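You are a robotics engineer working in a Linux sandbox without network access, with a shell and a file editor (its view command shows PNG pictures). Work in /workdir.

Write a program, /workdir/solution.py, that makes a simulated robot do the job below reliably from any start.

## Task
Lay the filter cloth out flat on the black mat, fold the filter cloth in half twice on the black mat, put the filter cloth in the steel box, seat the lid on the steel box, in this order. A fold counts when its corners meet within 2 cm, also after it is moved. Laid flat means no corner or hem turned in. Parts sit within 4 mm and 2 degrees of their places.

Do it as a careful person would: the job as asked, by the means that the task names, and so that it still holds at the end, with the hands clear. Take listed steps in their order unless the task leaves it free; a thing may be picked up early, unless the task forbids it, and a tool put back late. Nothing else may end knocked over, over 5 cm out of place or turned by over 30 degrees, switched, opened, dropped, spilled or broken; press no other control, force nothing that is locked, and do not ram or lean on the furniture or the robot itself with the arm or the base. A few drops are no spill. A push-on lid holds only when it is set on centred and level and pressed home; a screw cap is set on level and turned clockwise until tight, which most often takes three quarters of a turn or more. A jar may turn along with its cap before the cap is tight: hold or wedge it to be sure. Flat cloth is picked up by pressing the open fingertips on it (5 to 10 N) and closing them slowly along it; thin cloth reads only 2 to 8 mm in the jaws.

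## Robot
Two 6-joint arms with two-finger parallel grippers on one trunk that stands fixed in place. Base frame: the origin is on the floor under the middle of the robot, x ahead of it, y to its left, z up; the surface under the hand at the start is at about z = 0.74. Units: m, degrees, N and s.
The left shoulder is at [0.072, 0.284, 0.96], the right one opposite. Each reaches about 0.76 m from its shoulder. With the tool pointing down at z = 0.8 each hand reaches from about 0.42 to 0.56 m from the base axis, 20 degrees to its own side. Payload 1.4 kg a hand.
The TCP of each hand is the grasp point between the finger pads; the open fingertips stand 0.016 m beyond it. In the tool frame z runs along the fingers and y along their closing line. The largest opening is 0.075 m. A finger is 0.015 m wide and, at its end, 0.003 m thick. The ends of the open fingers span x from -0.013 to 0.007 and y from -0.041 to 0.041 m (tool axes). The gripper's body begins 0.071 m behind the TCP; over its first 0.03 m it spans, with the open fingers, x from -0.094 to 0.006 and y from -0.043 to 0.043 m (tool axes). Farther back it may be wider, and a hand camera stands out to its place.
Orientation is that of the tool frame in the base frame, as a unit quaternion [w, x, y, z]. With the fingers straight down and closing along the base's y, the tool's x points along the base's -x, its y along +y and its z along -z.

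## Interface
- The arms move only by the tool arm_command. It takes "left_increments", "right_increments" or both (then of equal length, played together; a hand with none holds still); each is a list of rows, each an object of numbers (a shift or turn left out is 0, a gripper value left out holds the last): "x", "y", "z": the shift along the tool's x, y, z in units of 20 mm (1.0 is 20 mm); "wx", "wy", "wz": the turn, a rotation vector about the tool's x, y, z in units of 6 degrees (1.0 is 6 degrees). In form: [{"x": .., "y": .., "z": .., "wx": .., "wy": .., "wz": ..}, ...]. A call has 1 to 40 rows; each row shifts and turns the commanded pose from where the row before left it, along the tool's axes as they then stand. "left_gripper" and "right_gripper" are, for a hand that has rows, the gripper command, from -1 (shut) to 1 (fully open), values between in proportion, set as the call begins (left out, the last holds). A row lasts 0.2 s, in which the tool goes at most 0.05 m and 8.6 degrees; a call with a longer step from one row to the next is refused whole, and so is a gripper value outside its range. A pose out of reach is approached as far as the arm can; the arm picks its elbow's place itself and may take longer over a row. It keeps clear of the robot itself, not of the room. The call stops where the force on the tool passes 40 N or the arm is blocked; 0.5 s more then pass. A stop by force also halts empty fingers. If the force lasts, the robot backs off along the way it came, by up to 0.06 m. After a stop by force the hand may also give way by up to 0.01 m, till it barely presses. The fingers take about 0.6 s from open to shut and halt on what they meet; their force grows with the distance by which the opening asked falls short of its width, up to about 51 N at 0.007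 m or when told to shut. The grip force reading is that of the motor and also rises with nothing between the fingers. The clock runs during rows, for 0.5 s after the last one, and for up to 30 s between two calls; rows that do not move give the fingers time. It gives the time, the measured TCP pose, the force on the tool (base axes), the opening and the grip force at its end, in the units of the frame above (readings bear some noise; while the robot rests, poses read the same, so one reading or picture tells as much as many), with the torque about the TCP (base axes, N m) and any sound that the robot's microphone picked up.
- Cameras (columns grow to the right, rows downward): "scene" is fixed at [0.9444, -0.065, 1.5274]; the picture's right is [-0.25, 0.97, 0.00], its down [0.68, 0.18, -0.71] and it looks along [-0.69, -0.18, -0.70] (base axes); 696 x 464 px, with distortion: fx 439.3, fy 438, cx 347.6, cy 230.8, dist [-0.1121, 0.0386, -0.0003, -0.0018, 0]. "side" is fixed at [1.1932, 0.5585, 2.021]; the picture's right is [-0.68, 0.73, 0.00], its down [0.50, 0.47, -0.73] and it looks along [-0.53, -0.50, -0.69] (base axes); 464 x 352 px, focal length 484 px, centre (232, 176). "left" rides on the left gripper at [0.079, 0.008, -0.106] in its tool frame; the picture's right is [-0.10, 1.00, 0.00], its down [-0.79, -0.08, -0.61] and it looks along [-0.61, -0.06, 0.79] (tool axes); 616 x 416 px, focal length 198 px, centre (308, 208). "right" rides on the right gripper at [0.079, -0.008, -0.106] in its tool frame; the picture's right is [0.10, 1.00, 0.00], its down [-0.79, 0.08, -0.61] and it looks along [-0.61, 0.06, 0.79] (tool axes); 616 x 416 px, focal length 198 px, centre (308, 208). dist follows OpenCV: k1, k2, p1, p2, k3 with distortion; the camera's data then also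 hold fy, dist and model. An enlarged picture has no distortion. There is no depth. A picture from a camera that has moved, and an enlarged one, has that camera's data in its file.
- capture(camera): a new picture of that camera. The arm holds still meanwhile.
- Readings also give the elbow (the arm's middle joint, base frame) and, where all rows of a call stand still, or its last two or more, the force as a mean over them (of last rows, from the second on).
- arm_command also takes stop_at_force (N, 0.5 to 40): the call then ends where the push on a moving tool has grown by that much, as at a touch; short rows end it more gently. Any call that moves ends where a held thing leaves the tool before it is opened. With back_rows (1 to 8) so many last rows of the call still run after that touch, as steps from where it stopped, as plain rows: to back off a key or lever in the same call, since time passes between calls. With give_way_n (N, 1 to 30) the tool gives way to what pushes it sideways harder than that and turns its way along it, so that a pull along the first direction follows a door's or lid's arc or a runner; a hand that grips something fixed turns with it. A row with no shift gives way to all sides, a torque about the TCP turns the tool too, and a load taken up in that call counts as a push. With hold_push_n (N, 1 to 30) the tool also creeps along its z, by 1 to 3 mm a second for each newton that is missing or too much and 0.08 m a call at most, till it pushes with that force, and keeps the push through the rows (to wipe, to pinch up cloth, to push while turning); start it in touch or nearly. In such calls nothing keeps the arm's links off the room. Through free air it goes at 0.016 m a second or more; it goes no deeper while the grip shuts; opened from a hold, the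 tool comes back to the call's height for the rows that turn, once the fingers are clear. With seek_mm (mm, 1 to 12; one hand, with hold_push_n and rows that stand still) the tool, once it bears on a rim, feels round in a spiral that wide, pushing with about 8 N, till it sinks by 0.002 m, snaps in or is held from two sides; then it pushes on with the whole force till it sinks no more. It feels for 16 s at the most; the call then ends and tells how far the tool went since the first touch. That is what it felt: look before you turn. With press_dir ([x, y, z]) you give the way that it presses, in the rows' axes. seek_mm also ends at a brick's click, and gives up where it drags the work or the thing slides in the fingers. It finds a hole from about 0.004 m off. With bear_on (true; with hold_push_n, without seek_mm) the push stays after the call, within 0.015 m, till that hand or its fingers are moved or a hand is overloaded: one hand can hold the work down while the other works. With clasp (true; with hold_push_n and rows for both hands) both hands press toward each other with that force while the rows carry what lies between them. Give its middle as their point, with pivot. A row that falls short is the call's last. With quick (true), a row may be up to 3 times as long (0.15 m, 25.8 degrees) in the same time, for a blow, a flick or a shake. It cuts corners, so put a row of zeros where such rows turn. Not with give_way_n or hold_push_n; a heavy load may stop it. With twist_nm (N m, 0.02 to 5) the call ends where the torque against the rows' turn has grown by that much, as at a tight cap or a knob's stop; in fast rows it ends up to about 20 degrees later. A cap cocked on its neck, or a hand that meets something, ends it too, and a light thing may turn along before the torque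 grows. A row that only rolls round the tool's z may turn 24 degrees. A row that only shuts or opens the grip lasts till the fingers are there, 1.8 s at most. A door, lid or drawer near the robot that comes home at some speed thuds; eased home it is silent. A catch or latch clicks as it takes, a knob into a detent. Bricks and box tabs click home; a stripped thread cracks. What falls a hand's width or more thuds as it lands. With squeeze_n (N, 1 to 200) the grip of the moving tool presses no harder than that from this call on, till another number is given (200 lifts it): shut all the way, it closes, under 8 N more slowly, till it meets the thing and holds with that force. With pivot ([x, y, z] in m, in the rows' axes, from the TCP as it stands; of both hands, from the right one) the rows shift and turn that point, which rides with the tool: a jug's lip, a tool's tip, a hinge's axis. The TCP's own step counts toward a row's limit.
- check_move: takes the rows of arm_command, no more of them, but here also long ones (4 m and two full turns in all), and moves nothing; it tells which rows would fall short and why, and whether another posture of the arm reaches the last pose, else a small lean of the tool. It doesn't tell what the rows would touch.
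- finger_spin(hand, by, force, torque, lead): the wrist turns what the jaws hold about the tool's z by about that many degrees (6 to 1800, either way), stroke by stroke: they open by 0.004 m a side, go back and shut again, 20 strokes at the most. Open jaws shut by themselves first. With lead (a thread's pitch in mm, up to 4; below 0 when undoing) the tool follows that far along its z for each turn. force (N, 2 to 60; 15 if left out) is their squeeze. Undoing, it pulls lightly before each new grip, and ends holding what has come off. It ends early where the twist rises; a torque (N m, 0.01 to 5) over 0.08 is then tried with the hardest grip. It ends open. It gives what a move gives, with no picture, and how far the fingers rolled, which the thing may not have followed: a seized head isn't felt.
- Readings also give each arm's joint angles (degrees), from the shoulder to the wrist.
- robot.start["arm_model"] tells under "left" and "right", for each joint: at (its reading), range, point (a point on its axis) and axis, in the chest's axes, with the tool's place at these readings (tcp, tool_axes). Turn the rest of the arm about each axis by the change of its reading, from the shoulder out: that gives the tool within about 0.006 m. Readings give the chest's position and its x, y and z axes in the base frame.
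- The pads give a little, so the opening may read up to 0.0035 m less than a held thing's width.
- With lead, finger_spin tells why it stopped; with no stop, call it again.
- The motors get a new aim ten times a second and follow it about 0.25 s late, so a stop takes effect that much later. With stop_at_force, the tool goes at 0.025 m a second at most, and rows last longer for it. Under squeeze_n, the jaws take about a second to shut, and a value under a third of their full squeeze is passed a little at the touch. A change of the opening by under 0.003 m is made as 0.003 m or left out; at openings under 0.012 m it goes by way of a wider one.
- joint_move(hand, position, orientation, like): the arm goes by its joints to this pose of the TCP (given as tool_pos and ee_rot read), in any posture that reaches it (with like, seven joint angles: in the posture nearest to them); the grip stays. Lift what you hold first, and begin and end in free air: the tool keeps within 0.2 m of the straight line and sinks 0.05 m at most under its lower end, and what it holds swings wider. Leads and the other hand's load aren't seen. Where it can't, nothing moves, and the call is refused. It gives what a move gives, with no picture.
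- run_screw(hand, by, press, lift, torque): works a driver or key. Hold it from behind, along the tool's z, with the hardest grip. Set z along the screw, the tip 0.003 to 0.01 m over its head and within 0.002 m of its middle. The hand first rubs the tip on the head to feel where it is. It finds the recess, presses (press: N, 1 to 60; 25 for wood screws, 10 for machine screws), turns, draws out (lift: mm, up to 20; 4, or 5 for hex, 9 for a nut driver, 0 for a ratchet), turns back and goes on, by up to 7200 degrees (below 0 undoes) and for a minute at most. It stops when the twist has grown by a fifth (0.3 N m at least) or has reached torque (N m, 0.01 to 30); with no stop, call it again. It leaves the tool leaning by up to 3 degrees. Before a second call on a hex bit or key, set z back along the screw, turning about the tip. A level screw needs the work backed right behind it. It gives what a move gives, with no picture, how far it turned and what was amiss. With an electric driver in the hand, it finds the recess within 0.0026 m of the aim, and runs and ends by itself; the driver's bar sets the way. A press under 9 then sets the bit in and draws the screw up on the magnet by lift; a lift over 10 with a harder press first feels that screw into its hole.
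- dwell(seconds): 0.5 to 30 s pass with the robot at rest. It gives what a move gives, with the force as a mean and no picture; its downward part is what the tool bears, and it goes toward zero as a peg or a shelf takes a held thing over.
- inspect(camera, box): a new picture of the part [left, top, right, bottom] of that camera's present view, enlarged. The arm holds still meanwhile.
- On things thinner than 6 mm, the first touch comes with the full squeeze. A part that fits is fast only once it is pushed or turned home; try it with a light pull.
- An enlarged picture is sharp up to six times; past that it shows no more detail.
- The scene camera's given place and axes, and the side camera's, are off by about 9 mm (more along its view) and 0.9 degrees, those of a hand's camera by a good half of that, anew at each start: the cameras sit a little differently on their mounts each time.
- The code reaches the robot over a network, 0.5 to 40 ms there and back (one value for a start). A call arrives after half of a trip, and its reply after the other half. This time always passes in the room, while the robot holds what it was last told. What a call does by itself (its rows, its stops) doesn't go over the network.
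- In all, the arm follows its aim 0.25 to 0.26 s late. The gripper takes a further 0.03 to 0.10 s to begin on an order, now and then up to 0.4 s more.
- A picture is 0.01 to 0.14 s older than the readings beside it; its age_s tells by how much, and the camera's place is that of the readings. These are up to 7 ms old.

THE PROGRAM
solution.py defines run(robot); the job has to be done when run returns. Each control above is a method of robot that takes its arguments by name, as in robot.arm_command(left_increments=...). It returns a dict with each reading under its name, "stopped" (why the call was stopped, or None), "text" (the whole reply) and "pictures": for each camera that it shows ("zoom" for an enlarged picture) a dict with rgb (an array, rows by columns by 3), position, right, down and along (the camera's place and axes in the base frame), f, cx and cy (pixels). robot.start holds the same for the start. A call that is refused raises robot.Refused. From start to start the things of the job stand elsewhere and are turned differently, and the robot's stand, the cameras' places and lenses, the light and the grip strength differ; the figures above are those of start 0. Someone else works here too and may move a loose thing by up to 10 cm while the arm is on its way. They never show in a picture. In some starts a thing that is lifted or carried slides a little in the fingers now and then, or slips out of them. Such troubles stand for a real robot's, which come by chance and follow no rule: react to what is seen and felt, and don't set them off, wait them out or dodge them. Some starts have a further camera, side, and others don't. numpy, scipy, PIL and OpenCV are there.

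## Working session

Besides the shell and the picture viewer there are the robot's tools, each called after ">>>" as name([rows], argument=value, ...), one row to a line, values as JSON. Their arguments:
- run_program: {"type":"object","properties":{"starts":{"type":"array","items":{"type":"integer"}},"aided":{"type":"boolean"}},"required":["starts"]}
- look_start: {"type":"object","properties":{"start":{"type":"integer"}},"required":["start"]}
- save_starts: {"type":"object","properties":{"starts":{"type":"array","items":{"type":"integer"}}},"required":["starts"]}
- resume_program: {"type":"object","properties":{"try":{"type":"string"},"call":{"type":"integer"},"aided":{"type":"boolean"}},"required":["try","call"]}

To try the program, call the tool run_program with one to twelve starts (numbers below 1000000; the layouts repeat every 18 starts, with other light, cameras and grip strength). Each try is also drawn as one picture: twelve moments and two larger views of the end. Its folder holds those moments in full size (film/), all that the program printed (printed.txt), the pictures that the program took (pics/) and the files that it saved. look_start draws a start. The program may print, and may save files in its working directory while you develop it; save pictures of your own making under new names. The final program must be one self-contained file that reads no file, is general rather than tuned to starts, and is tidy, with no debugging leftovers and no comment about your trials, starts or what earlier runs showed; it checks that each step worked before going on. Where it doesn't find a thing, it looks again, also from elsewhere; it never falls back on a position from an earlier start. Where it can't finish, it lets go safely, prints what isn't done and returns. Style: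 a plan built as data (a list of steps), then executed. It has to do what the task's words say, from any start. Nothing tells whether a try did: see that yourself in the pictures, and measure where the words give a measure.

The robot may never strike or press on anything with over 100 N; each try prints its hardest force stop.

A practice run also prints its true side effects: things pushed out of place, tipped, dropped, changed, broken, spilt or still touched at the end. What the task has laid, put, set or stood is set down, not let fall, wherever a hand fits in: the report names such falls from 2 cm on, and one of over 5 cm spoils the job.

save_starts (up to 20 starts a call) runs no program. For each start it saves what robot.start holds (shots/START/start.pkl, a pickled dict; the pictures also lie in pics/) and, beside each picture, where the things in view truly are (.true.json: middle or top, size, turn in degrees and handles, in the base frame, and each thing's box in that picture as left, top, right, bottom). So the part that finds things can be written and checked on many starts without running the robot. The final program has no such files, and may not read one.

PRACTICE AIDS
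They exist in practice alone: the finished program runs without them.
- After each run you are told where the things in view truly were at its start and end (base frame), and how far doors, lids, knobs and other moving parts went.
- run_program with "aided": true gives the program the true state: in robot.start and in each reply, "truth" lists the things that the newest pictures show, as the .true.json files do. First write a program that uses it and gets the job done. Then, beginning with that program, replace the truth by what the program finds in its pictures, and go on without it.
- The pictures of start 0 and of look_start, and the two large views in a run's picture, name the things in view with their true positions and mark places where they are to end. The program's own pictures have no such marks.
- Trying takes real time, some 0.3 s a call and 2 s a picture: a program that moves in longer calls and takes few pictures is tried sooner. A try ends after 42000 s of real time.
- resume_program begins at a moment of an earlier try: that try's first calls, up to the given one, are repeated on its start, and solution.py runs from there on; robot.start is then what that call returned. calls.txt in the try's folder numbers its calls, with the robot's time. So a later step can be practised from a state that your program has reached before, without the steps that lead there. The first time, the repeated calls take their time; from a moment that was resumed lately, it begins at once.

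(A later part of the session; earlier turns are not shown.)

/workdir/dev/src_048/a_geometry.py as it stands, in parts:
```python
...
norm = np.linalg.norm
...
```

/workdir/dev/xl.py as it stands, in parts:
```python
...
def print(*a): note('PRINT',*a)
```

View /workdir/dev/t.png

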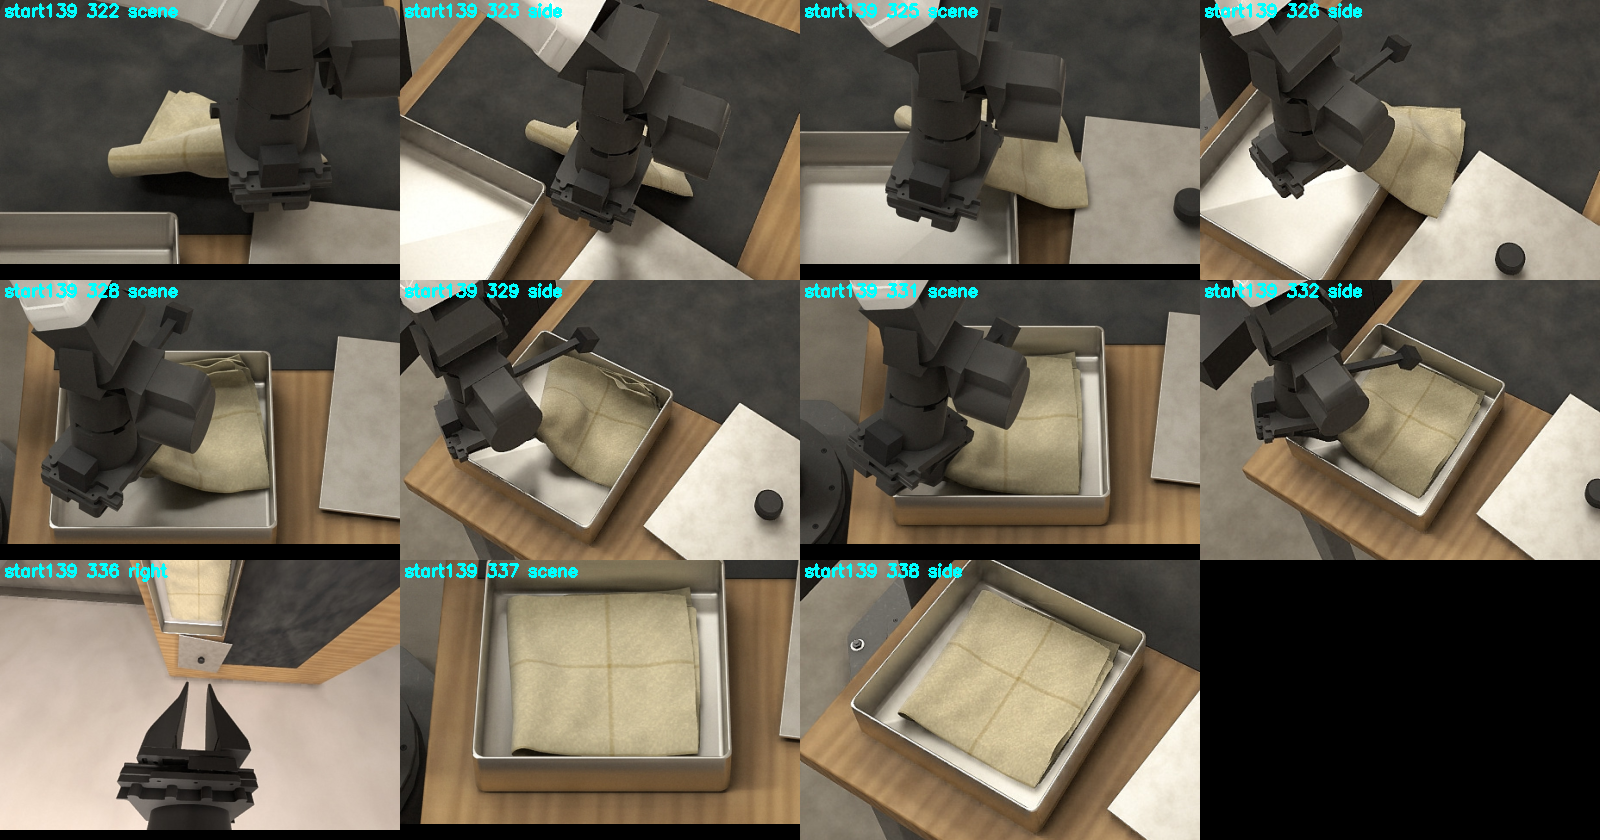

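```bash
cd /workdir && cat dev/an60.py; ls runs | cut -c1-3 | uniq -c | tail -22 | tr '\n' ' '; python3 dev/an60.py $(ls runs | grep -E '^(039|04[0-3]|050)')
```

```text
# corner history in layer order (NB NT FT FB), frame: out along the loose corner's diagonal, lateral (toward robot), z
import sys,re,numpy as np
np.set_printoptions(linewidth=220)
for run in sys.argv[1:]:
    tag=''; order=None; F=None; side=1; drag=''
    for l in open(f'/workdir/runs/{run}/notes.txt'):
        if '####' in l: tag=l.split('#### ')[1].strip(); continue
        m=re.search(r' limp .* hem (-?1)',l)
        if m:
            side=int(m[1]); near=F[:,0]<F[:,0].mean(); bottom=(F[:,1]-F[:,1].mean())*side<0
            order=[int(np.flatnonzero((near==a)&(bottom==b))[0]) for a,b in((1,1),(1,0),(0,0),(0,1))]
            print('##',run,'flat z',F[order,2].astype(int),'nb'+'SW'[order[0]%2],'hem',side,'dD %.0f'%(np.linalg.norm((F[0]-F[2])[:2])-np.linalg.norm((F[1]-F[3])[:2])),l.split('limp')[1].split('hem')[0])
        m=re.search(r'DRAG (\S+)|(pressed|dragged) (\[.*?\])',l)
        if m: drag+=' '+(m[1] or m[3])
        m=re.search(r'LEFT pic(\d+) share (\S+) missed (\w+)',l)
        if m and (m[3]=='True' or float(m[2])>.085): print('     LEFT',m[1],m[2],m[3])
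        m=re.search(r'(== area|snap \w+).*?(\[\[.*?\]\])',l)
        if not m: continue
        kind,C,n=m[1],np.array(eval(m[2]),float),l.split(']')[0][1:]
        if tag.startswith('fold the cloth in half ') and 'again' not in tag and order:
            print(f'  {n:9} F1  {kind[:9]:9} top-bottom (ahead,out,z) near',((C[order[1]]-C[order[0]])*[1,side,1]).astype(int),'far',((C[order[2]]-C[order[3]])*[1,side,1]).astype(int),'z',C[order,2].astype(int),drag if kind[0]=='=' else '')
            if kind[0]=='=': drag=''
        elif order and (tag.startswith('fold the cloth in half again') or tag.startswith('put') or tag.startswith('seat')) and kind[:6] not in('snap e','snap 4'):
            P=C[order]; u=np.array([-1,side])/2**.5; v=np.array([-1,-side])/2**.5; Q=P[:,:2]-P[:,:2].mean(0)
            D=max(np.linalg.norm(a-b) for a in P for b in P); Dxy=max(np.linalg.norm((a-b)[:2]) for a in P for b in P)
            print(f'  {n:9}',{'f':'F2 ','p':'BOX','s':'LID'}[tag[0]],f'{kind:9}','out',(Q@u).round().astype(int),'lat',(Q@v).round().astype(int),'z',P[:,2].astype(int),f'D {D:.0f} xy {Dxy:.0f}')
        if kind[0]=='=': F=C
      1 031       1 032      12 033      12 034      12 035      12 036      12 037      12 038      12 039      12 040      12 041       1 042       1 043       1 044       1 045       1 046       1 047       1 048       1 049      12 050       1 051       1 052 ## 039_start127 flat z [1 2 1 2] nbW hem 1 dD -2  False False 
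  324 346s  F1  snap pres top-bottom (ahead,out,z) near [ 6  7 -1] far [ 0 -2  2] z [5 4 3 1] 
  339 360s  F1  == area   top-bottom (ahead,out,z) near [5 3 0] far [-1 -2  2] z [4 4 3 1] 
  372 393s  F2  == area   out [ 5  3 -5 -3] lat [ 3 -6  2  1] z [ 3  2 17 12] D 19 xy 11
  389 417s  BOX snap 0    out [-1 -3  1  3] lat [ 3 -3 -4  4] z [271 271 283 286] D 18 xy 9
  400 428s  BOX == area   out [-8  2  4  1] lat [ 3 -2 -1  0] z [ 3  3 13 13] D 16 xy 13
  443 465s  LID == area   out [-8  2  4  1] lat [ 3 -2 -1  0] z [ 3  3 13 13] D 16 xy 13
## 039_start128 flat z [12  3  1  1] nbW hem 1 dD 7  False False 
  300 367s  F1  snap pres top-bottom (ahead,out,z) near [-12  18   0] far [-1  2  2] z [1 1 9 7] 
  317 383s  F1  == area   top-bottom (ahead,out,z) near [-13  13   0] far [-1  1  1] z [1 1 8 7] 
  350 416s  F2  == area   out [-12   6   8  -1] lat [ 3  1  1 -5] z [1 1 2 9] D 20 xy 20
     LEFT 363 0.09 False
  367 440s  BOX snap 0    out [ 0 -2  0  2] lat [ 4  0  1 -5] z [265 277 280 289] D 26 xy 9
  378 451s  BOX == area   out [-10   4   5   2] lat [  5   6  -1 -10] z [3 4 3 9] D 20 xy 19
  419 486s  LID == area   out [-10   4   5   2] lat [  5   6  -1 -10] z [3 4 3 9] D 20 xy 19
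## 039_start129 flat z [11  1  1  2] nbW hem 1 dD 6  False False 
  368 438s  F1  snap pres top-bottom (ahead,out,z) near [-5 18  2] far [ -3 -17   1] z [1 3 2 1] 
  383 451s  F1  == area   top-bottom (ahead,out,z) near [-6 15  2] far [ -3 -17   1] z [1 3 2 1] 
     LEFT 400 0.09 False
  416 484s  F2  == area   out [-6  8  0 -1] lat [-1 -8  8  2] z [ 1  3 21 21] D 25 xy 18
     LEFT 429 0.09 False
  433 508s  BOX snap 0    out [-3 -5  5  3] lat [-1 -6  3  4] z [268 279 308 309] D 42 xy 13
  444 520s  BOX == area   out [-26   1  13  12] lat [-8 -9  8  8] z [ 6  7  8 10] D 42 xy 42
  490 559s  LID == area   out [-26   1  13  11] lat [ -7 -10   8   9] z [ 5  6  9 10] D 43 xy 43
  543 605s  LID == area   out [-26   1  13  11] lat [-7 -9  8  8] z [ 5  6  9 10] D 43 xy 43
## 039_start130 flat z [1 1 1 1] nbW hem 1 dD 8  False False 
  154 189s  F1  snap pres top-bottom (ahead,out,z) near [4 9 0] far [-1 -8  2] z [1 1 3 1] 
  173 207s  F1  == area   top-bottom (ahead,out,z) near [4 9 0] far [-1 -8  2] z [1 1 3 1] 
  209 242s  F2  == area   out [ 1  3  0 -4] lat [ 3 -6  5 -2] z [ 1  2 11 10] D 15 xy 12
     LEFT 222 0.30 True
  232 266s  BOX == area   out [-24   1  11  12] lat [ 5 -4  5 -7] z [ 3  1  8 12] D 39 xy 38
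## 039_start130 flat z [9 1 9 6] nbW hem 1 dD 8  False False 
  833 894s  F1  snap pres top-bottom (ahead,out,z) near [-10  14   0] far [-4 -9 11] z [ 1  1 12  1] 
  849 908s  F1  == area   top-bottom (ahead,out,z) near [-12   9   0] far [-4 -9 11] z [ 1  1 12  1] 
## 039_start131 flat z [5 1 5 1] nbW hem -1 dD 13  True True 
  167 194s  F1  snap pres top-bottom (ahead,out,z) near [-1 -1  2] far [-3 -3  0] z [5 7 9 9] 
  182 207s  F1  == area   top-bottom (ahead,out,z) near [-3 -3  0] far [-3 -3  0] z [7 7 9 9] 
     LEFT 202 0.10 False
  218 244s  F2  == area   out [ 0 -4  6 -2] lat [ 0  1  2 -3] z [3 4 4 9] D 10 xy 10
  235 268s  BOX snap 0    out [-2  0 -2  4] lat [-1  0  1 -1] z [272 279 269 285] D 17 xy 6
  246 279s  BOX == area   out [-4  1  3  1] lat [-2  8 -2 -4] z [3 9 4 8] D 13 xy 12
  290 315s  LID == area   out [-4  1  3  1] lat [-2  8 -2 -4] z [3 9 4 8] D 13 xy 12
## 039_start132 flat z [12  1  9 11] nbW hem -1 dD 12  True True 
  355 383s  F1  snap pres top-bottom (ahead,out,z) near [-8  5  1] far [-16   9   7] z [ 1  2 11  4] 
  370 396s  F1  == area   top-bottom (ahead,out,z) near [-11  -2   0] far [-18   9   7] z [ 1  1 11  4] 
     LEFT 407 0.14 True
  417 450s  F2  == area   out [ 111  114  -92 -133] lat [ 106   88 -102  -92] z [1 1 1 1] D 314 xy 314
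## 039_start132 flat z [ 1 11  3  6] nbW hem -1 dD 4  True True 
  679 750s  F1  snap pres top-bottom (ahead,out,z) near [8 6 5] far [  2 -18   3] z [ 7 12  4  1] 
  695 765s  F1  == area   top-bottom (ahead,out,z) near [5 1 4] far [  1 -17   2] z [ 8 12  3  1] 
     LEFT 717 0.10 False
  733 804s  F2  == area   out [ -4 -10   5   9] lat [ -4 -13  15   2] z [ 6  8  9 10] D 31 xy 31
## 039_start134 flat z [1 9 1 7] nbW hem 1 dD 5  False False 
  247 276s  F1  snap pres top-bottom (ahead,out,z) near [1 4 6] far [-7 -5  2] z [ 9 15  3  1] 
  265 293s  F1  == area   top-bottom (ahead,out,z) near [0 3 6] far [-7 -5  2] z [ 9 15  3  1] 
  298 326s  F2  == area   out [ 2  0 -2  1] lat [ 2 -2  0  0] z [ 7  6 11 16] D 10 xy 4
     LEFT 311 0.30 True
  321 351s  BOX == area   out [-7 -4 -3 14] lat [ 10   3  -2 -11] z [ 8  6 10 13] D 30 xy 30
## 039_start135 flat z [ 1  3  1 14] nbW hem -1 dD -4  True True 
  193 236s  F1  snap pres top-bottom (ahead,out,z) near [2 3 2] far [-3 -1  2] z [3 5 4 2] 
  209 250s  F1  == area   top-bottom (ahead,out,z) near [2 0 2] far [-3 -1  2] z [3 5 4 2] 
  242 284s  F2  == area   out [ 4  7 -6 -5] lat [-3 -3  2  4] z [ 2  4 14  7] D 17 xy 14
     LEFT 255 0.16 False
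  259 308s  BOX snap 0    out [-3 -1  1  3] lat [-5 -5  8  2] z [280 285 291 300] D 22 xy 14
  270 319s  BOX == area   out [ 2 -3  1  1] lat [ 5 -4  1 -2] z [ 3  8 15 16] D 14 xy 10
  313 356s  LID == area   out [ 2 -3  1  1] lat [ 5 -4  1 -2] z [ 3  8 15 16] D 14 xy 10
  368 402s  LID == area   out [ 1 -3  1  1] lat [ 5 -5  1 -1] z [ 3  8 15 16] D 14 xy 11
  421 445s  LID == area   out [ 2 -3  0  1] lat [ 5 -5  1 -1] z [ 3  8 15 16] D 14 xy 11
  477 491s  LID == area   out [ 2 -3  0  1] lat [ 5 -5  1 -1] z [ 3  8 15 16] D 14 xy 11
  532 535s  LID == area   out [ 2 -3  1  1] lat [ 5 -4  1 -2] z [ 3  8 15 16] D 14 xy 10
  585 579s  LID == area   out [ 2 -3  1  1] lat [ 5 -4  1 -2] z [ 3  8 15 16] D 14 xy 10
## 039_start137 flat z [1 4 1 1] nbW hem -1 dD 2  True True 
  226 275s  F1  snap pres top-bottom (ahead,out,z) near [5 4 1] far [-3  2  1] z [2 3 2 1] 
  242 289s  F1  == area   top-bottom (ahead,out,z) near [5 3 0] far [-3  2  0] z [3 3 1 1] 
  277 325s  F2  == area   out [ 0 -1  0  1] lat [-4 -7  8  3] z [ 1  3 12 11] D 17 xy 14
     LEFT 293 0.12 False
  297 353s  BOX snap 0    out [-3 -1  1  2] lat [-4 -6  7  4] z [264 270 275 280] D 18 xy 14
  308 365s  BOX == area   out [-7 -5  3  9] lat [-2 -9  7  3] z [3 3 8 4] D 19 xy 18
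  354 403s  LID == area   out [-8 -4  4  8] lat [-2 -8  8  3] z [3 3 8 4] D 19 xy 18
## 039_start139 flat z [ 7 10  1  0] nbW hem -1 dD 7  True True 
  256 298s  F1  snap pres top-bottom (ahead,out,z) near [ 4  7 10] far [-13 -10   2] z [ 1 11  3  1] 
  271 312s  F1  == area   top-bottom (ahead,out,z) near [ 3  2 12] far [-13 -10   2] z [ 1 13  3  1] 
  304 345s  F2  == area   out [ 2  8 -8 -2] lat [-1 -4  1  4] z [ 1  6  8 11] D 17 xy 17
     LEFT 317 0.12 False
  321 370s  BOX snap 0    out [-5 -4 -1 10] lat [ 2 -4  7 -5] z [270 274 280 309] D 43 xy 17
  332 381s  BOX == area   out [-19   1   3  15] lat [  0 -10   4   7] z [ 3  3 12 10] D 36 xy 35
  376 419s  LID == area   out [-19   1   3  16] lat [  0 -10   4   6] z [ 3  3 12 10] D 36 xy 35
## 039_start140 flat z [10  4  7  1] nbW hem -1 dD -38  True True 
  332 400s  F1  snap pres top-bottom (ahead,out,z) near [3 1 6] far [ 3 15 17] z [ 1  7 34 17] 
  346 413s  F1  == area   top-bottom (ahead,out,z) near [ 1 -3  7] far [ 3 16 16] z [ 1  8 33 17] 
  393 461s  F2  == area   out [ 0  1  3 -4] lat [ 1  0  1 -1] z [1 2 4 7] D 8 xy 7
     LEFT 406 0.11 False
  410 486s  BOX snap 0    out [-1  0  1  1] lat [ 0  0 -1  2] z [263 266 268 268] D 6 xy 3
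  421 497s  BOX == area   out [-11   2   0   9] lat [-4  0  2  2] z [6 5 3 3] D 22 xy 21
  465 534s  LID == area   out [-11   2   0  10] lat [-4  0  1  2] z [6 5 3 3] D 22 xy 21
## 039_start142 flat z [13  2  1  1] nbW hem 1 dD 2  False False 
  323 337s  F1  snap pres top-bottom (ahead,out,z) near [-2  4  3] far [-9  7 -3] z [6 9 1 4] 
  339 352s  F1  == area   top-bottom (ahead,out,z) near [-1  4  2] far [-9  7 -3] z [7 9 1 4] 
  372 385s  F2  == area   out [ 4  6 -5 -5] lat [ 2  0 -5  3] z [ 5  7 13  9] D 14 xy 13
  389 409s  BOX snap 0    out [-4 -1  1  3] lat [ 5  2 -9  2] z [277 284 291 304] D 28 xy 14
  400 421s  BOX == area   out [-5  4 -2  3] lat [ 8  4 -7 -4] z [ 4  9 13 15] D 18 xy 15
  445 461s  LID == area   out [-5  4 -2  3] lat [ 8  4 -7 -4] z [ 4  9 13 15] D 18 xy 15
  499 509s  LID == area   out [-5  4 -1  3] lat [ 7  4 -7 -4] z [ 4  9 13 15] D 18 xy 15
  554 555s  LID == area   out [-5  4 -1  3] lat [ 7  4 -7 -4] z [ 4  9 13 15] D 18 xy 15
  609 602s  LID == area   out [-6  4 -1  3] lat [ 8  4 -7 -4] z [ 4  9 13 15] D 19 xy 16
## 040_start145 flat z [5 1 9 1] nbW hem 1 dD 5  False False 
  220 274s  F1  snap pres top-bottom (ahead,out,z) near [0 7 8] far [-4 -4  6] z [ 1  9 12  6] 
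  238 291s  F1  == area   top-bottom (ahead,out,z) near [-1  1  8] far [-5 -4  6] z [ 1  9 12  6] 
  271 324s  F2  == area   out [-2 -2  2  2] lat [-1 -3  4  0] z [ 1  6  6 12] D 12 xy 8
  285 339s  BOX snap taken out [ 0  0  2 -2] lat [-1 -2  5 -2] z [ 1  5  7 11] D 10 xy 7
  289 344s  BOX snap hanging out [-18  -1   3  16] lat [-4  2  5 -3] z [76 75 81 92] D 38 xy 34
  293 352s  BOX snap laid out [-8 -3 11  1] lat [13 -6 -7  0] z [12 26 17 22] D 28 xy 28
  298 363s  BOX snap onmat out [-10   6   5  -2] lat [-2 -4 11 -6] z [ 6  1  1 13] D 22 xy 20
  307 370s  BOX == area   out [-10   6   5  -1] lat [-1 -4 11 -6] z [ 6  1  1 13] D 22 xy 19
## 040_start146 flat z [4 1 1 2] nbW hem 1 dD 3  False False 
  247 271s  F1  snap pres top-bottom (ahead,out,z) near [4 7 1] far [ -3 -24  -1] z [6 7 3 4] 
  263 286s  F1  == area   top-bottom (ahead,out,z) near [2 4 1] far [ -4 -23  -1] z [5 6 3 4] 
  324 354s  F2  == area   out [-1 -3  4 -1] lat [ 1 -6  5  0] z [ 3  3  9 16] D 15 xy 13
  338 369s  BOX snap taken out [ 3  1  0 -4] lat [ 3 -5  3 -2] z [ 4  3 12 16] D 14 xy 8
  342 374s  BOX snap hanging out [ -6 -13   6  13] lat [-22   2  10   9] z [ 86  87  96 100] D 39 xy 36
  346 382s  BOX snap laid out [-27  -6  20  13] lat [ 6 -6 -1  1] z [14  3 11 18] D 47 xy 47
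  351 395s  BOX snap onmat out [-4  8 -3 -1] lat [-41  -1  21  20] z [ 9  1  9 13] D 62 xy 62
  360 402s  BOX == area   out [-5  7 -2  0] lat [-41  -1  21  21] z [ 9  1  9 13] D 62 xy 62
## 040_start148 flat z [0 2 1 1] nbW hem 1 dD -3  False False 
  320 356s  F1  snap pres top-bottom (ahead,out,z) near [ 4  7 -4] far [  7 -15  -7] z [ 9  5  3 10] 
  337 372s  F1  == area   top-bottom (ahead,out,z) near [ 4  4 -2] far [  6 -14  -7] z [ 8  6  3 10] 
  404 443s  F2  == area   out [ 0 -4  3  1] lat [ 1 -8 13 -6] z [7 3 5 5] D 22 xy 22
  418 458s  BOX snap taken out [ 2 -2  1 -2] lat [ 2 -8 14 -8] z [6 3 7 5] D 22 xy 21
  422 463s  BOX snap hanging out [-25  -8  28   4] lat [-18  -7  25   1] z [76 77 84 96] D 69 xy 68
  426 472s  BOX snap laid out [-26 -11  40  -2] lat [ -3 -10   7   5] z [12 11 22 11] D 67 xy 67
  431 483s  BOX snap onmat out [ 1  4 -3 -2] lat [-28  -2  40 -11] z [10  7 24  4] D 69 xy 68
  440 491s  BOX == area   out [ 1  4 -3 -2] lat [-28  -2  41 -11] z [10  7 20  3] D 69 xy 69
## 040_start149 flat z [4 1 1 8] nbW hem 1 dD 6  False False 
  209 230s  F1  snap pres top-bottom (ahead,out,z) near [-4  8  5] far [ -3 -11   3] z [ 7 12  4  1] 
  223 242s  F1  == area   top-bottom (ahead,out,z) near [-5  6  5] far [ -5 -11   3] z [ 7 12  4  1] 
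  255 274s  F2  == area   out [-4  3  0  1] lat [ 3  1  1 -4] z [ 5  6 15 10] D 11 xy 8
  269 288s  BOX snap taken out [-3  3  0  0] lat [ 2  0  1 -4] z [ 5  6 15 10] D 10 xy 7
  273 293s  BOX snap hanging out [-20  -7   7  20] lat [-7 -1  9 -1] z [81 77 92 96] D 43 xy 40
  277 301s  BOX snap laid out [-18  -6  19   4] lat [ 5 -7  4 -2] z [17 20 13 13] D 37 xy 37
  282 313s  BOX snap onmat out [-30  17   3  10] lat [ -6 -10  20  -4] z [ 6  1 10  4] D 47 xy 47
  291 320s  BOX == area   out [-30  17   3  10] lat [ -7 -10  21  -3] z [ 6  1 10  4] D 47 xy 47
## 040_start151 flat z [2 2 6 2] nbW hem -1 dD 2  True True 
  306 324s  F1  snap pres top-bottom (ahead,out,z) near [3 7 2] far [-4 -9  7] z [6 8 8 1] 
  322 339s  F1  == area   top-bottom (ahead,out,z) near [2 3 4] far [-5 -9  7] z [5 9 8 1] 
  354 371s  F2  == area   out [ 2  1  4 -6] lat [-1 -5  5  1] z [ 4  4  8 11] D 11 xy 11
  371 393s  BOX snap taken out [ 3  2  1 -6] lat [-3 -6  7  2] z [ 5  5  9 11] D 14 xy 13
  375 398s  BOX snap hanging out [ 7 -1 -6  0] lat [-13  -2   8   7] z [ 98 105 108 125] D 34 xy 25
  379 407s  BOX snap laid out [-20   2   9   9] lat [-19  -9   9  19] z [26 42 48 52] D 54 xy 48
  384 420s  BOX snap onmat out [ 62  -6 -20 -36] lat [ 42  16 -18 -39] z [10  1 16  8] D 127 xy 127
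  393 428s  BOX == area   out [ 65  -7 -21 -37] lat [ 39  16 -18 -38] z [10  1 15  9] D 127 xy 127
< truncated lines 178-270 >
...top-bottom (ahead,out,z) near [1 8 7] far [ 3 -3  5] z [ 1  8 10  5] 
  390 393s  F1  == area   top-bottom (ahead,out,z) near [-1  3  8] far [ 1 -3  5] z [ 1  9 10  5] 
  423 428s  F2  == area   out [ 4  6 -4 -6] lat [ 3  0  1 -4] z [ 1  7 14 17] D 20 xy 13
  438 444s  BOX snap taken out [-4  5 -2  0] lat [  8   4  -2 -10] z [ 2  9 17 23] D 28 xy 19
  442 446s  BOX snap lifted out [-10  -1   4   7] lat [ 19   3  -6 -16] z [38 37 60 60] D 44 xy 38
  446 449s  BOX snap hanging out [-11   4   4   4] lat [ 15   3  -3 -15] z [186 194 212 208] D 40 xy 34
  450 453s  BOX snap laid out [-18  -4  10  11] lat [ 11  -2   1 -10] z [ 1  1 11 21] D 41 xy 36
  459 464s  BOX == area   out [-21  -7  11  17] lat [ 13  -1  -2 -10] z [1 1 1 9] D 45 xy 44
## 041_start170 flat z [ 1 13 10 10] nbW hem 1 dD 8  False False 
  180 198s  F1  snap pres top-bottom (ahead,out,z) near [ 2 10  6] far [-8 -3 11] z [ 9 15 12  1] 
  195 211s  F1  == area   top-bottom (ahead,out,z) near [2 4 8] far [-10  -3  11] z [ 9 17 12  1] 
  228 250s  F2  == area   out [ 1  3  4 -8] lat [ 3 -1 -3  1] z [ 6  8 10 18] D 15 xy 13
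  243 266s  BOX snap taken out [-4  1  4 -1] lat [ 3  1 -2 -2] z [16 20 22 34] D 19 xy 9
  247 268s  BOX snap lifted out [-4  1  3 -1] lat [ 3  1 -3 -1] z [69 72 74 86] D 18 xy 9
  251 270s  BOX snap hanging out [-5  1  4  1] lat [ 2  1 -4  1] z [209 212 215 226] D 18 xy 10
  255 275s  BOX snap laid out [-7  2  4  1] lat [ 8 -4 -5  1] z [19 18 22 35] D 19 xy 17
  264 281s  BOX == area   out [-9  0  5  4] lat [ 3 -3 -4  4] z [5 5 1 6] D 15 xy 15
## 041_start171 flat z [10  8  9  1] nbW hem -1 dD 22  True True 
  519 527s  F1  snap pres top-bottom (ahead,out,z) near [-10  18   9] far [-2 -9  8] z [ 1 10 12  4] 
  535 541s  F1  == area   top-bottom (ahead,out,z) near [-10  14  10] far [-3 -9  8] z [ 1 11 12  4] 
## 041_start172 flat z [7 1 3 5] nbW hem -1 dD 15  True True 
  199 229s  F1  snap pres top-bottom (ahead,out,z) near [1 8 4] far [  0 -12   5] z [1 5 6 1] 
  217 246s  F1  == area   top-bottom (ahead,out,z) near [1 8 4] far [  0 -12   5] z [1 5 6 1] 
  250 279s  F2  == area   out [-5 -1  7  0] lat [ 2 -6  7 -3] z [ 1  2  1 13] D 17 xy 16
  265 295s  BOX snap taken out [-8  3 -2  7] lat [-4 -4  5  2] z [11 21 11 22] D 20 xy 16
  269 297s  BOX snap lifted out [-9  3 -1  7] lat [-6 -3  5  3] z [63 72 62 73] D 21 xy 19
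  273 300s  BOX snap hanging out [-8  4 -2  7] lat [-6 -2  5  3] z [215 222 213 223] D 19 xy 17
  277 304s  BOX snap laid out [-6  3 -2  6] lat [-2 -4  5  0] z [11 21 11 19] D 15 xy 12
  286 310s  BOX == area   out [-13   2   4   8] lat [-11  -1  11   1] z [ 2  5  3 18] D 29 xy 28
## 041_start174 flat z [13  1  1  1] nbW hem -1 dD 6  True True 
  229 266s  F1  snap pres top-bottom (ahead,out,z) near [ 1 15  0] far [ 0 -1  2] z [1 1 3 1] 
  245 280s  F1  == area   top-bottom (ahead,out,z) near [ 2 14  0] far [-1 -1  2] z [1 1 3 1] 
  281 321s  F2  == area   out [-3  5  0 -3] lat [10  1 -7 -5] z [ 1  1 11  5] D 20 xy 17
  296 336s  BOX snap taken out [-14  -6   8  11] lat [-9  8  3 -2] z [ 5 11 18 17] D 29 xy 26
  300 338s  BOX snap lifted out [-13  -6   8  11] lat [-8  8  2 -1] z [50 57 65 64] D 29 xy 25
  304 341s  BOX snap hanging out [-14  -6   8  11] lat [-7  8  2 -2] z [206 214 222 221] D 29 xy 25
  308 345s  BOX snap laid out [-14  -3   8  10] lat [-10   8   3  -1] z [ 6 10 16 15] D 28 xy 26
  317 352s  BOX == area   out [-19  -1   9  11] lat [-8  5  0  2] z [2 1 7 8] D 32 xy 31
## 041_start175 flat z [5 6 1 1] nbW hem 1 dD 10  False False 
  511 501s  F1  snap pres top-bottom (ahead,out,z) near [ 6  6 11] far [-8 -4  2] z [ 5 16  3  1] 
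  525 514s  F1  == area   top-bottom (ahead,out,z) near [ 4  0 11] far [-8 -4  2] z [ 5 16  3  1] 
     LEFT 542 0.09 False
  558 549s  F2  == area   out [ 7  7 -8 -5] lat [ 0 -4  4  0] z [ 1  6 17 13] D 22 xy 17
  573 565s  BOX snap taken out [ 2  7 -5 -4] lat [ 5  0  0 -6] z [ 1  5 21 16] D 22 xy 13
  577 567s  BOX snap lifted out [-1  6 -3 -2] lat [ 1  2  2 -4] z [35 43 62 57] D 27 xy 10
  581 570s  BOX snap hanging out [-1  6 -2 -2] lat [ 0  2  2 -5] z [198 206 225 220] D 27 xy 10
  585 574s  BOX snap laid out [-9  3  6  0] lat [ 2 -3  2 -1] z [ 1  1 15 12] D 20 xy 15
  594 580s  BOX == area   out [-10   5   5   0] lat [ 5 -4  1 -3] z [ 1  1 10  7] D 18 xy 16
## 041_start176 flat z [1 1 6 3] nbW hem 1 dD -10  False False 
  190 232s  F1  snap pres top-bottom (ahead,out,z) near [5 5 1] far [ 4 -2  7] z [4 5 8 1] 
  204 244s  F1  == area   top-bottom (ahead,out,z) near [2 2 0] far [ 1 -2  7] z [5 5 8 1] 
  240 282s  F2  == area   out [ 4  5 -6 -4] lat [ 4 -1  0 -3] z [ 4  4 13  7] D 15 xy 11
  255 299s  BOX snap taken out [-1  3 -4  2] lat [ 4 -4  5 -6] z [22 27 34 48] D 28 xy 13
  259 301s  BOX snap lifted out [-1  3 -3  2] lat [ 4 -4  5 -5] z [ 75  79  87 100] D 27 xy 12
  263 304s  BOX snap hanging out [-1  2 -3  2] lat [ 3 -3  5 -5] z [233 238 245 260] D 28 xy 11
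  267 308s  BOX snap laid out [-1  3 -4  1] lat [ 1 -2  6 -5] z [20 27 37 50] D 31 xy 12
  277 316s  BOX == area   out [-4 -1  0  5] lat [-3 -7  7  4] z [ 8  9 14 15] D 14 xy 13
## 041_start178 flat z [1 1 2 2] nbW hem 1 dD 8  False False 
  357 433s  F1  snap pres top-bottom (ahead,out,z) near [-2  8  0] far [-11   6   2] z [1 1 3 1] 
  372 446s  F1  == area   top-bottom (ahead,out,z) near [-3  2  1] far [-13   6   2] z [1 2 3 1] 
  379 450s  F2  == area   out [ 113  116 -108 -121] lat [ 114  115 -112 -117] z [1 2 3 1] D 332 xy 332
  386 452s  F2  == area   out [ 113  116 -108 -121] lat [ 114  115 -112 -117] z [1 2 3 1] D 332 xy 332
  393 454s  F2  == area   out [ 113  116 -108 -121] lat [ 114  115 -112 -117] z [1 2 3 1] D 332 xy 332
     LEFT 324 0.33 True
     LEFT 341 0.37 True
## 050_start181 flat z [11  1  7  2] nbW hem 1 dD 6  False False 
  433 425s  F1  snap pres top-bottom (ahead,out,z) near [-2  4  9] far [-10   6   9] z [ 1 10 10  1] 
  449 440s  F1  == area   top-bottom (ahead,out,z) near [-3  2  9] far [-10   6   8] z [ 1 10  9  1] 
     LEFT 480 0.21 True
  490 484s  F2  == area   out [ 119  117 -111 -125] lat [ 107  104 -106 -105] z [ 1  7 14  1] D 323 xy 323
## 050_start182 flat z [9 1 7 1] nbW hem 1 dD 8  False False 
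  282 313s  F1  snap pres top-bottom (ahead,out,z) near [2 5 2] far [-6 -4  6] z [ 1  3 12  6] 
  297 327s  F1  == area   top-bottom (ahead,out,z) near [-1 -2  3] far [-6 -3  6] z [ 1  4 12  6] 
  330 360s  F2  == area   out [ 4  5 -5 -4] lat [ 4  1 -2 -3] z [ 1  4 11 15] D 18 xy 11
     LEFT 343 0.11 False
  347 385s  BOX snap 0    out [-19  -9   9  19] lat [ 7  4 -5 -5] z [155 171 181 185] D 49 xy 39
  358 396s  BOX == area   out [ 4  1 -7  2] lat [-7  3  6 -2] z [ 3 18 16 20] D 21 xy 17
  403 433s  LID == area   out [ 4  1 -7  2] lat [-7  3  6 -2] z [ 3 18 16 20] D 21 xy 17
## 050_start183 flat z [3 1 1 5] nbW hem 1 dD 13  False False 
  495 539s  F1  snap pres top-bottom (ahead,out,z) near [-4 12  2] far [-7 -3  2] z [ 9 11  3  1] 
  512 554s  F1  == area   top-bottom (ahead,out,z) near [-3  8  4] far [-7 -3  2] z [ 8 12  3  1] 
  545 588s  F2  == area   out [ 3  7 -3 -7] lat [ 8  2 -7 -3] z [ 8  9 17 23] D 21 xy 15
     LEFT 558 0.11 False
  562 612s  BOX snap 0    out [-58 -14  36  36] lat [-21  32  -6  -4] z [141 168 181 206] D 116 xy 96
  573 623s  BOX == area   out [-2 13 -4 -7] lat [-10  -2  -2  14] z [ 3  3 19 22] D 32 xy 26
  595 644s  LID == area   out [-2 13 -4 -7] lat [-10  -2  -2  14] z [ 3  3 19 22] D 32 xy 26
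  639 683s  LID == area   out [-2 13 -4 -7] lat [-10  -2  -2  14] z [ 3  3 19 22] D 32 xy 26
## 050_start184 flat z [1 3 0 1] nbW hem 1 dD 11  False False 
  275 326s  F1  snap pres top-bottom (ahead,out,z) near [4 6 3] far [-6 -7  2] z [ 7 10  3  1] 
  291 341s  F1  == area   top-bottom (ahead,out,z) near [1 0 2] far [-6 -6  2] z [6 8 3 1] 
  325 375s  F2  == area   out [ 7  4 -7 -4] lat [ 1 -4  3  0] z [ 5  5 15  9] D 17 xy 14
     LEFT 338 0.13 False
  342 399s  BOX snap 0    out [-13  -6   8  10] lat [ 11   7  -5 -13] z [150 161 179 176] D 42 xy 33
  353 410s  BOX == area   out [-32  17   7   7] lat [-4  1  3  1] z [ 3  3 20 11] D 49 xy 49
  399 449s  LID == area   out [-32  18   7   8] lat [-4  0  4  0] z [ 3  3 19 11] D 50 xy 50
## 050_start185 flat z [ 1  8  1 10] nbW hem 1 dD -2  False False 
  234 262s  F1  snap pres top-bottom (ahead,out,z) near [-13  -8  -4] far [-8 -1  4] z [9 5 5 1] 
  248 274s  F1  == area   top-bottom (ahead,out,z) near [-14 -12  -5] far [-9  0  4] z [9 4 5 1] 
  274 308s  F2  == area   out [ 102  103  -99 -106] lat [ 114  126 -116 -124] z [ 9  4 11  1] D 325 xy 325
## 050_start185 flat z [1 6 9 4] nbW hem 1 dD 27  False False 
  538 606s  F1  snap pres top-bottom (ahead,out,z) near [2 7 4] far [-14 -12  12] z [10 14 14  2] 
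  554 621s  F1  == area   top-bottom (ahead,out,z) near [-1  0  3] far [-15 -12  12] z [10 13 14  2] 
  587 653s  F2  == area   out [ 3  4  1 -7] lat [ 1 -1 -4  3] z [ 5  6 11 11] D 12 xy 11
     LEFT 600 0.11 False
  604 676s  BOX snap 0    out [-34  -7  11  30] lat [-13  10   4  -1] z [149 167 171 186] D 75 xy 65
  615 688s  BOX == area   out [-35  15  11   8] lat [-3  4 -1 -1] z [ 3  6  8 15] D 51 xy 51
  661 722s  LID == area   out [-35  16  11   8] lat [-2  4  0 -1] z [ 3  6  8 15] D 51 xy 51
## 050_start186 flat z [ 8  1  9 10] nbW hem -1 dD 9  True True 
  217 251s  F1  snap pres top-bottom (ahead,out,z) near [0 3 2] far [-5 -7 16] z [ 1  3 17  1] 
  232 264s  F1  == area   top-bottom (ahead,out,z) near [-2  0  2] far [-8 -5 16] z [ 1  3 17  1] 
  270 304s  F2  == area   out [ 3  2  2 -7] lat [ 3 -3  2 -2] z [1 2 8 9] D 14 xy 11
     LEFT 283 0.17 False
  287 328s  BOX snap 0    out [-32  -9   9  31] lat [-10   9   7  -6] z [128 141 156 162] D 72 xy 63
  298 340s  BOX == area   out [-49 -16  20  44] lat [ -2   7   8 -13] z [3 3 6 3] D 94 xy 94
## 050_start188 flat z [1 1 1 3] nbW hem 1 dD 3  False False 
  242 303s  F1  snap pres top-bottom (ahead,out,z) near [-1 13  0] far [ 3 -1  1] z [10 10  2  1] 
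  259 318s  F1  == area   top-bottom (ahead,out,z) near [1 7 1] far [ 2 -1  1] z [5 6 2 1] 
  291 351s  F2  == area   out [ 3  6 -6 -4] lat [ 6 -5  3 -4] z [ 5  5 14 12] D 17 xy 14
     LEFT 304 0.12 False
  308 375s  BOX snap 0    out [-20  -7   7  20] lat [  8  11  -6 -13] z [159 159 180 181] D 51 xy 46
  319 387s  BOX == area   out [-57  28  13  16] lat [ 20  -1  -1 -18] z [ 3  3 14  6] D 87 xy 87
  366 426s  LID == area   out [-57  28  13  16] lat [ 19  -2   0 -18] z [ 3  3 14  6] D 87 xy 87
## 050_start189 flat z [11  1  1 10] nbW hem -1 dD 23  True True 
  178 215s  F1  snap pres top-bottom (ahead,out,z) near [5 9 2] far [-2 -1  3] z [1 3 4 1] 
  194 230s  F1  == area   top-bottom (ahead,out,z) near [4 6 3] far [-2 -1  3] z [1 4 4 1] 
     LEFT 211 0.09 False
  227 262s  F2  == area   out [ 5  7 -8 -4] lat [ 5 -3 -1 -2] z [ 1  3 16  9] D 20 xy 15
     LEFT 240 0.15 False
  244 285s  BOX snap 0    out [-38  -4  16  25] lat [-5 12 -2 -5] z [125 150 175 183] D 86 xy 63
  255 296s  BOX == area   out [ 4 11 -7 -8] lat [-14  -5   8  11] z [ 4  3 18 18] D 32 xy 28
## 050_start189 flat z [ 7  3 22  5] nbW hem -1 dD 19  True True 
  457 532s  F1  snap pres top-bottom (ahead,out,z) near [ -8 -12   1] far [-19 -12  19] z [ 1  2 22  3] 
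  473 546s  F1  == area   top-bottom (ahead,out,z) near [ -9 -11  -1] far [-19 -12  19] z [ 1  0 22  3] 
  509 584s  F2  == area   out [-1 -1  4 -1] lat [-2  9 -6 -1] z [ 1 -1  1 14] D 18 xy 17
     LEFT 522 0.13 False
  526 607s  BOX snap 0    out [-80  28  24  29] lat [ 23  -3  -7 -13] z [129 196 184 201] D 136 xy 115
  537 619s  BOX == area   out [-65  22  22  21] lat [-8 16 -6 -2] z [ 3 18  3  8] D 92 xy 91
  581 657s  LID == area   out [-65  22  22  21] lat [-8 16 -6 -2] z [ 3 18  3  8] D 92 xy 91
## 050_start191 flat z [8 7 5 1] nbW hem -1 dD 19  True True 
  443 438s  F1  snap pres top-bottom (ahead,out,z) near [-8 13 12] far [-5 -2  6] z [ 1 13  7  1] 
  460 454s  F1  == area   top-bottom (ahead,out,z) near [-8 13 11] far [-5 -2  6] z [ 1 12  7  1] 
  493 486s  F2  == area   out [-2 11  0 -9] lat [ 2 -2 -1  1] z [ 1 13 14  8] D 21 xy 21
     LEFT 506 0.13 False
  510 510s  BOX snap 0    out [-36  10  18   9] lat [  1  18  -6 -13] z [163 169 178 168] D 57 xy 55
  521 521s  BOX == area   out [-44  28  13   2] lat [ 15   4  -2 -17] z [4 9 5 8] D 73 xy 73
  571 562s  LID == area   out [-44  29  12   2] lat [ 15   4  -2 -17] z [4 9 5 8] D 75 xy 74
## 050_start192 flat z [10  1 11 11] nbW hem 1 dD 9  False False 
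  345 407s  F1  snap pres top-bottom (ahead,out,z) near [ 1 10  7] far [-6 -7 11] z [ 1  8 12  1] 
  360 420s  F1  == area   top-bottom (ahead,out,z) near [-1  7  9] far [-7 -7 11] z [ 1 10 12  1] 
     LEFT 380 0.09 False
  397 459s  F2  == area   out [ 4  7 -3 -8] lat [ 2 -5  1  2] z [ 1 10 18 11] D 18 xy 17
     LEFT 413 0.09 False
  417 486s  BOX snap 0    out [-28   8  13   8] lat [  7  18  -9 -15] z [139 161 175 180] D 59 xy 44
  429 498s  BOX == area   out [-69  37  21  12] lat [-11  -1   6   6] z [6 3 9 6] D 107 xy 107
  476 537s  LID == area   out [-69  37  20  11] lat [-11  -2   7   6] z [6 3 9 6] D 107 xy 107
## 050_start195 flat z [8 1 1 1] nbW hem 1 dD 7  False False 
  228 275s  F1  snap pres top-bottom (ahead,out,z) near [2 4 1] far [-13 -12  -4] z [1 2 2 6] 
  244 289s  F1  == area   top-bottom (ahead,out,z) near [2 2 1] far [-13 -12  -4] z [1 2 2 6] 
  280 326s  F2  == area   out [  8  10 -14  -4] lat [ 1  1 -2  1] z [ 1  2 10 15] D 25 xy 24
     LEFT 293 0.13 False
  297 350s  BOX snap 0    out [-48   7  17  25] lat [  5  14 -13  -7] z [142 168 180 181] D 83 xy 74
  308 362s  BOX == area   out [-56  25  12  19] lat [ 5  9 -8 -6] z [ 6  3 20 27] D 81 xy 81
  356 399s  LID == area   out [-56  26  12  19] lat [ 5  9 -7 -7] z [ 6  3 20 27] D 82 xy 82
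## 050_start196 flat z [8 7 2 1] nbW hem 1 dD 20  False False 
  196 223s  F1  snap pres top-bottom (ahead,out,z) near [-1  5  3] far [-4  0  2] z [ 8 11  4  2] 
  213 238s  F1  == area   top-bottom (ahead,out,z) near [-1  3  2] far [-5  0  2] z [ 8 10  4  2] 
  246 270s  F2  == area   out [ 2  3 -2 -3] lat [ 3 -1  1 -3] z [ 6  6 15  9] D 10 xy 8
     LEFT 259 0.13 False
  263 294s  BOX snap 0    out [-32 -11   1  42] lat [-13  12   9  -7] z [135 161 176 182] D 87 xy 74
  274 305s  BOX == area   out [-46  19  16  11] lat [-30  10  12   8] z [ 3  3 10  7] D 76 xy 76
## 050_start196 flat z [11  1 13  3] nbW hem 1 dD 14  False False 
  496 565s  F1  snap pres top-bottom (ahead,out,z) near [5 9 1] far [ -5 -12  11] z [ 1  2 19  8] 
  512 579s  F1  == area   top-bottom (ahead,out,z) near [5 8 2] far [ -5 -12  11] z [ 1  3 19  8] 
  545 611s  F2  == area   out [-5 -7 10  2] lat [ 8 -2  3 -9] z [1 3 2 9] D 19 xy 17
     LEFT 561 0.09 False
  565 639s  BOX snap 0    out [-30   2  11  16] lat [  3   9   3 -14] z [155 178 169 166] D 50 xy 48
  576 650s  BOX == area   out [-6 -1  6  1] lat [  1  12   2 -15] z [ 3  3  9 10] D 28 xy 27
  622 691s  LID == area   out [-6 -1  5  1] lat [  1  12   3 -16] z [ 3  3  8 10] D 29 xy 28
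```

```bash
cd /workdir && cat > dev/an120.py <<'E'
# compact: per fold F1 pair errors, F2 and BOX positions (ahead, toward hem side) relative to NB..; stats
import sys,re,glob,numpy as np
np.set_printoptions(linewidth=220,precision=1,suppress=True)
def spread(P): return max(np.linalg.norm((a-b)[:2]) for a in P for b in P),max(np.linalg.norm(a-b) for a in P for b in P)
def folds(prefixes):
    R=[]
    for run in sorted(r.split('/')[-1] for p in prefixes for r in glob.glob(f'/workdir/runs/{p}*')):
        tag='';order=None;F=None;rec=None
        try: L=open(f'/workdir/runs/{run}/notes.txt')
        except OSError: continue
        for l in L:
            if '####' in l: tag=l.split('#### ')[1].strip(); continue
            m=re.search(r' limp .* hem (-?1)',l)
            if m and F is not None:
                side=int(m[1]); near=F[:,0]<F[:,0].mean(); bottom=(F[:,1]-F[:,1].mean())*side<0
                try: order=[int(np.flatnonzero((near==a)&(bottom==b))[0]) for a,b in((1,1),(1,0),(0,0),(0,1))]
                except IndexError: order=None; continue
                rec=dict(run=run,hem=side,flat=F[order],par='SW'[order[0]%2]); R.append(rec)
            m=re.search(r'== area.*?(\[\[.*?\]\])',l)
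            if not m: continue
            F=np.array(eval(m[1]),float)
            if order is None: continue
            key='F2' if tag.startswith('fold the cloth in half again') else 'F1' if tag.startswith('fold') else 'BOX' if tag.startswith('put') else None
            if key: rec[key]=F[order]; rec[key+'n']=l.split(']')[0][1:]
    return R
if __name__=='__main__':
    verbose='-v' in sys.argv; R=folds([a for a in sys.argv[1:] if a[0]!='-']); T=[];B=[]
    for r in R:
        s=np.array([1,r['hem'],1])
        line=f"{r['run']:13} hem{r['hem']:+d} {r['par']}"
        if 'F1' in r: C=r['F1']*s; line+=f" F1 {(C[1]-C[0])[:2].astype(int)} {(C[2]-C[3])[:2].astype(int)}"
        if 'F2' in r and spread(r['F2'])[0]<60:
            P=r['F2']*s; Q=P-P.mean(0); T.append(np.c_[Q[:,:2],P[:,2]]); line+=f" F2 x{Q[:,0].round().astype(int)} y{Q[:,1].round().astype(int)} z{P[:,2].astype(int)} %.0f/%.0f"%spread(P)
            if 'BOX' in r:
                a=np.radians(-90 if r['hem']>0 else 180); M=np.array([[np.cos(a),-np.sin(a),0],[np.sin(a),np.cos(a),0],[0,0,1]])
                P=(r['BOX']@M)*s; Q2=P-P.mean(0); line+=f" BOX x{Q2[:,0].round().astype(int)} y{Q2[:,1].round().astype(int)} z{P[:,2].astype(int)} %.0f/%.0f"%spread(P)
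                if spread(P)[0]<45: B.append(Q2-Q)
        if verbose: print(re.sub(r'\[ +','[',re.sub(' +',' ',line)))
    T=np.array(T); print(len(T),'F2 mean x',T[:,:,0].mean(0),'y',T[:,:,1].mean(0),'z',T[:,:,2].mean(0)); print('   sd x',T[:,:,0].std(0),'y',T[:,:,1].std(0),'z',T[:,:,2].std(0))
    for nm,d in(('flap',T[:,2:].mean(1)-T[:,:2].mean(1)),('NT-NB',T[:,1]-T[:,0]),('FT-FB',T[:,2]-T[:,3])): print('  ',nm,'mean',d.mean(0),'sd',d.std(0))
    S=np.array([spread(P) for P in T]); print('   xy',np.percentile(S[:,0],[50,80,90]),(S[:,0]<=20).mean().round(2),'D',np.percentile(S[:,1],[50,80,90]),(S[:,1]<=20).mean().round(2))
    U=T.copy(); U[:,2:,:2]-=(T[:,2:].mean(1)-T[:,:2].mean(1)).mean(0)[:2]; S=np.array([spread(P) for P in U]); print('   unbiased xy',np.percentile(S[:,0],[50,80,90]),(S[:,0]<=20).mean().round(2),'D',np.percentile(S[:,1],[50,80,90]),(S[:,1]<=20).mean().round(2))
    U=T.copy(); U[:,2:,:2]-=(T[:,2:].mean(1)-T[:,:2].mean(1))[:,None,:2]; S=np.array([spread(P) for P in U]); print('   ideal flap xy',np.percentile(S[:,0],[50,80,90]),(S[:,0]<=20).mean().round(2),'D',np.percentile(S[:,1],[50,80,90]),(S[:,1]<=20).mean().round(2))
    if B and '-b' in sys.argv: B=np.array(B); print(len(B),'tow change x',B[:,:,0].mean(0),'y',B[:,:,1].mean(0),'sd',B[:,:,0].std(0),B[:,:,1].std(0))
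E
python3 dev/an120.py 039 040 041 050
```

```text
45 F2 mean x [-1.9  0.2 -0.8  2.5] y [-1.   4.1 -2.  -1.1] z [ 3.   4.8 11.4 11.6]
   sd x [3.9 4.7 5.5 3. ] y [4.  3.6 4.3 3.5] z [2.5 3.1 5.  4. ]
   flap mean [ 1.7 -3.1  7.5] sd [7.1 5.9 3.4]
   NT-NB mean [2.1 5.  1.8] sd [4.9 4.7 3.1]
   FT-FB mean [-3.3 -0.9 -0.2] sd [5.2 5.3 5.6]
   xy [13.9 17.6 21.2] 0.87 D [17.8 20.5 22.6] 0.73
   unbiased xy [11.7 18.9 22.2] 0.82 D [17.  21.4 23.1] 0.78
   ideal flap xy [ 8.5 12.4 14.9] 0.98 D [13.9 16.7 18.2] 0.96
```

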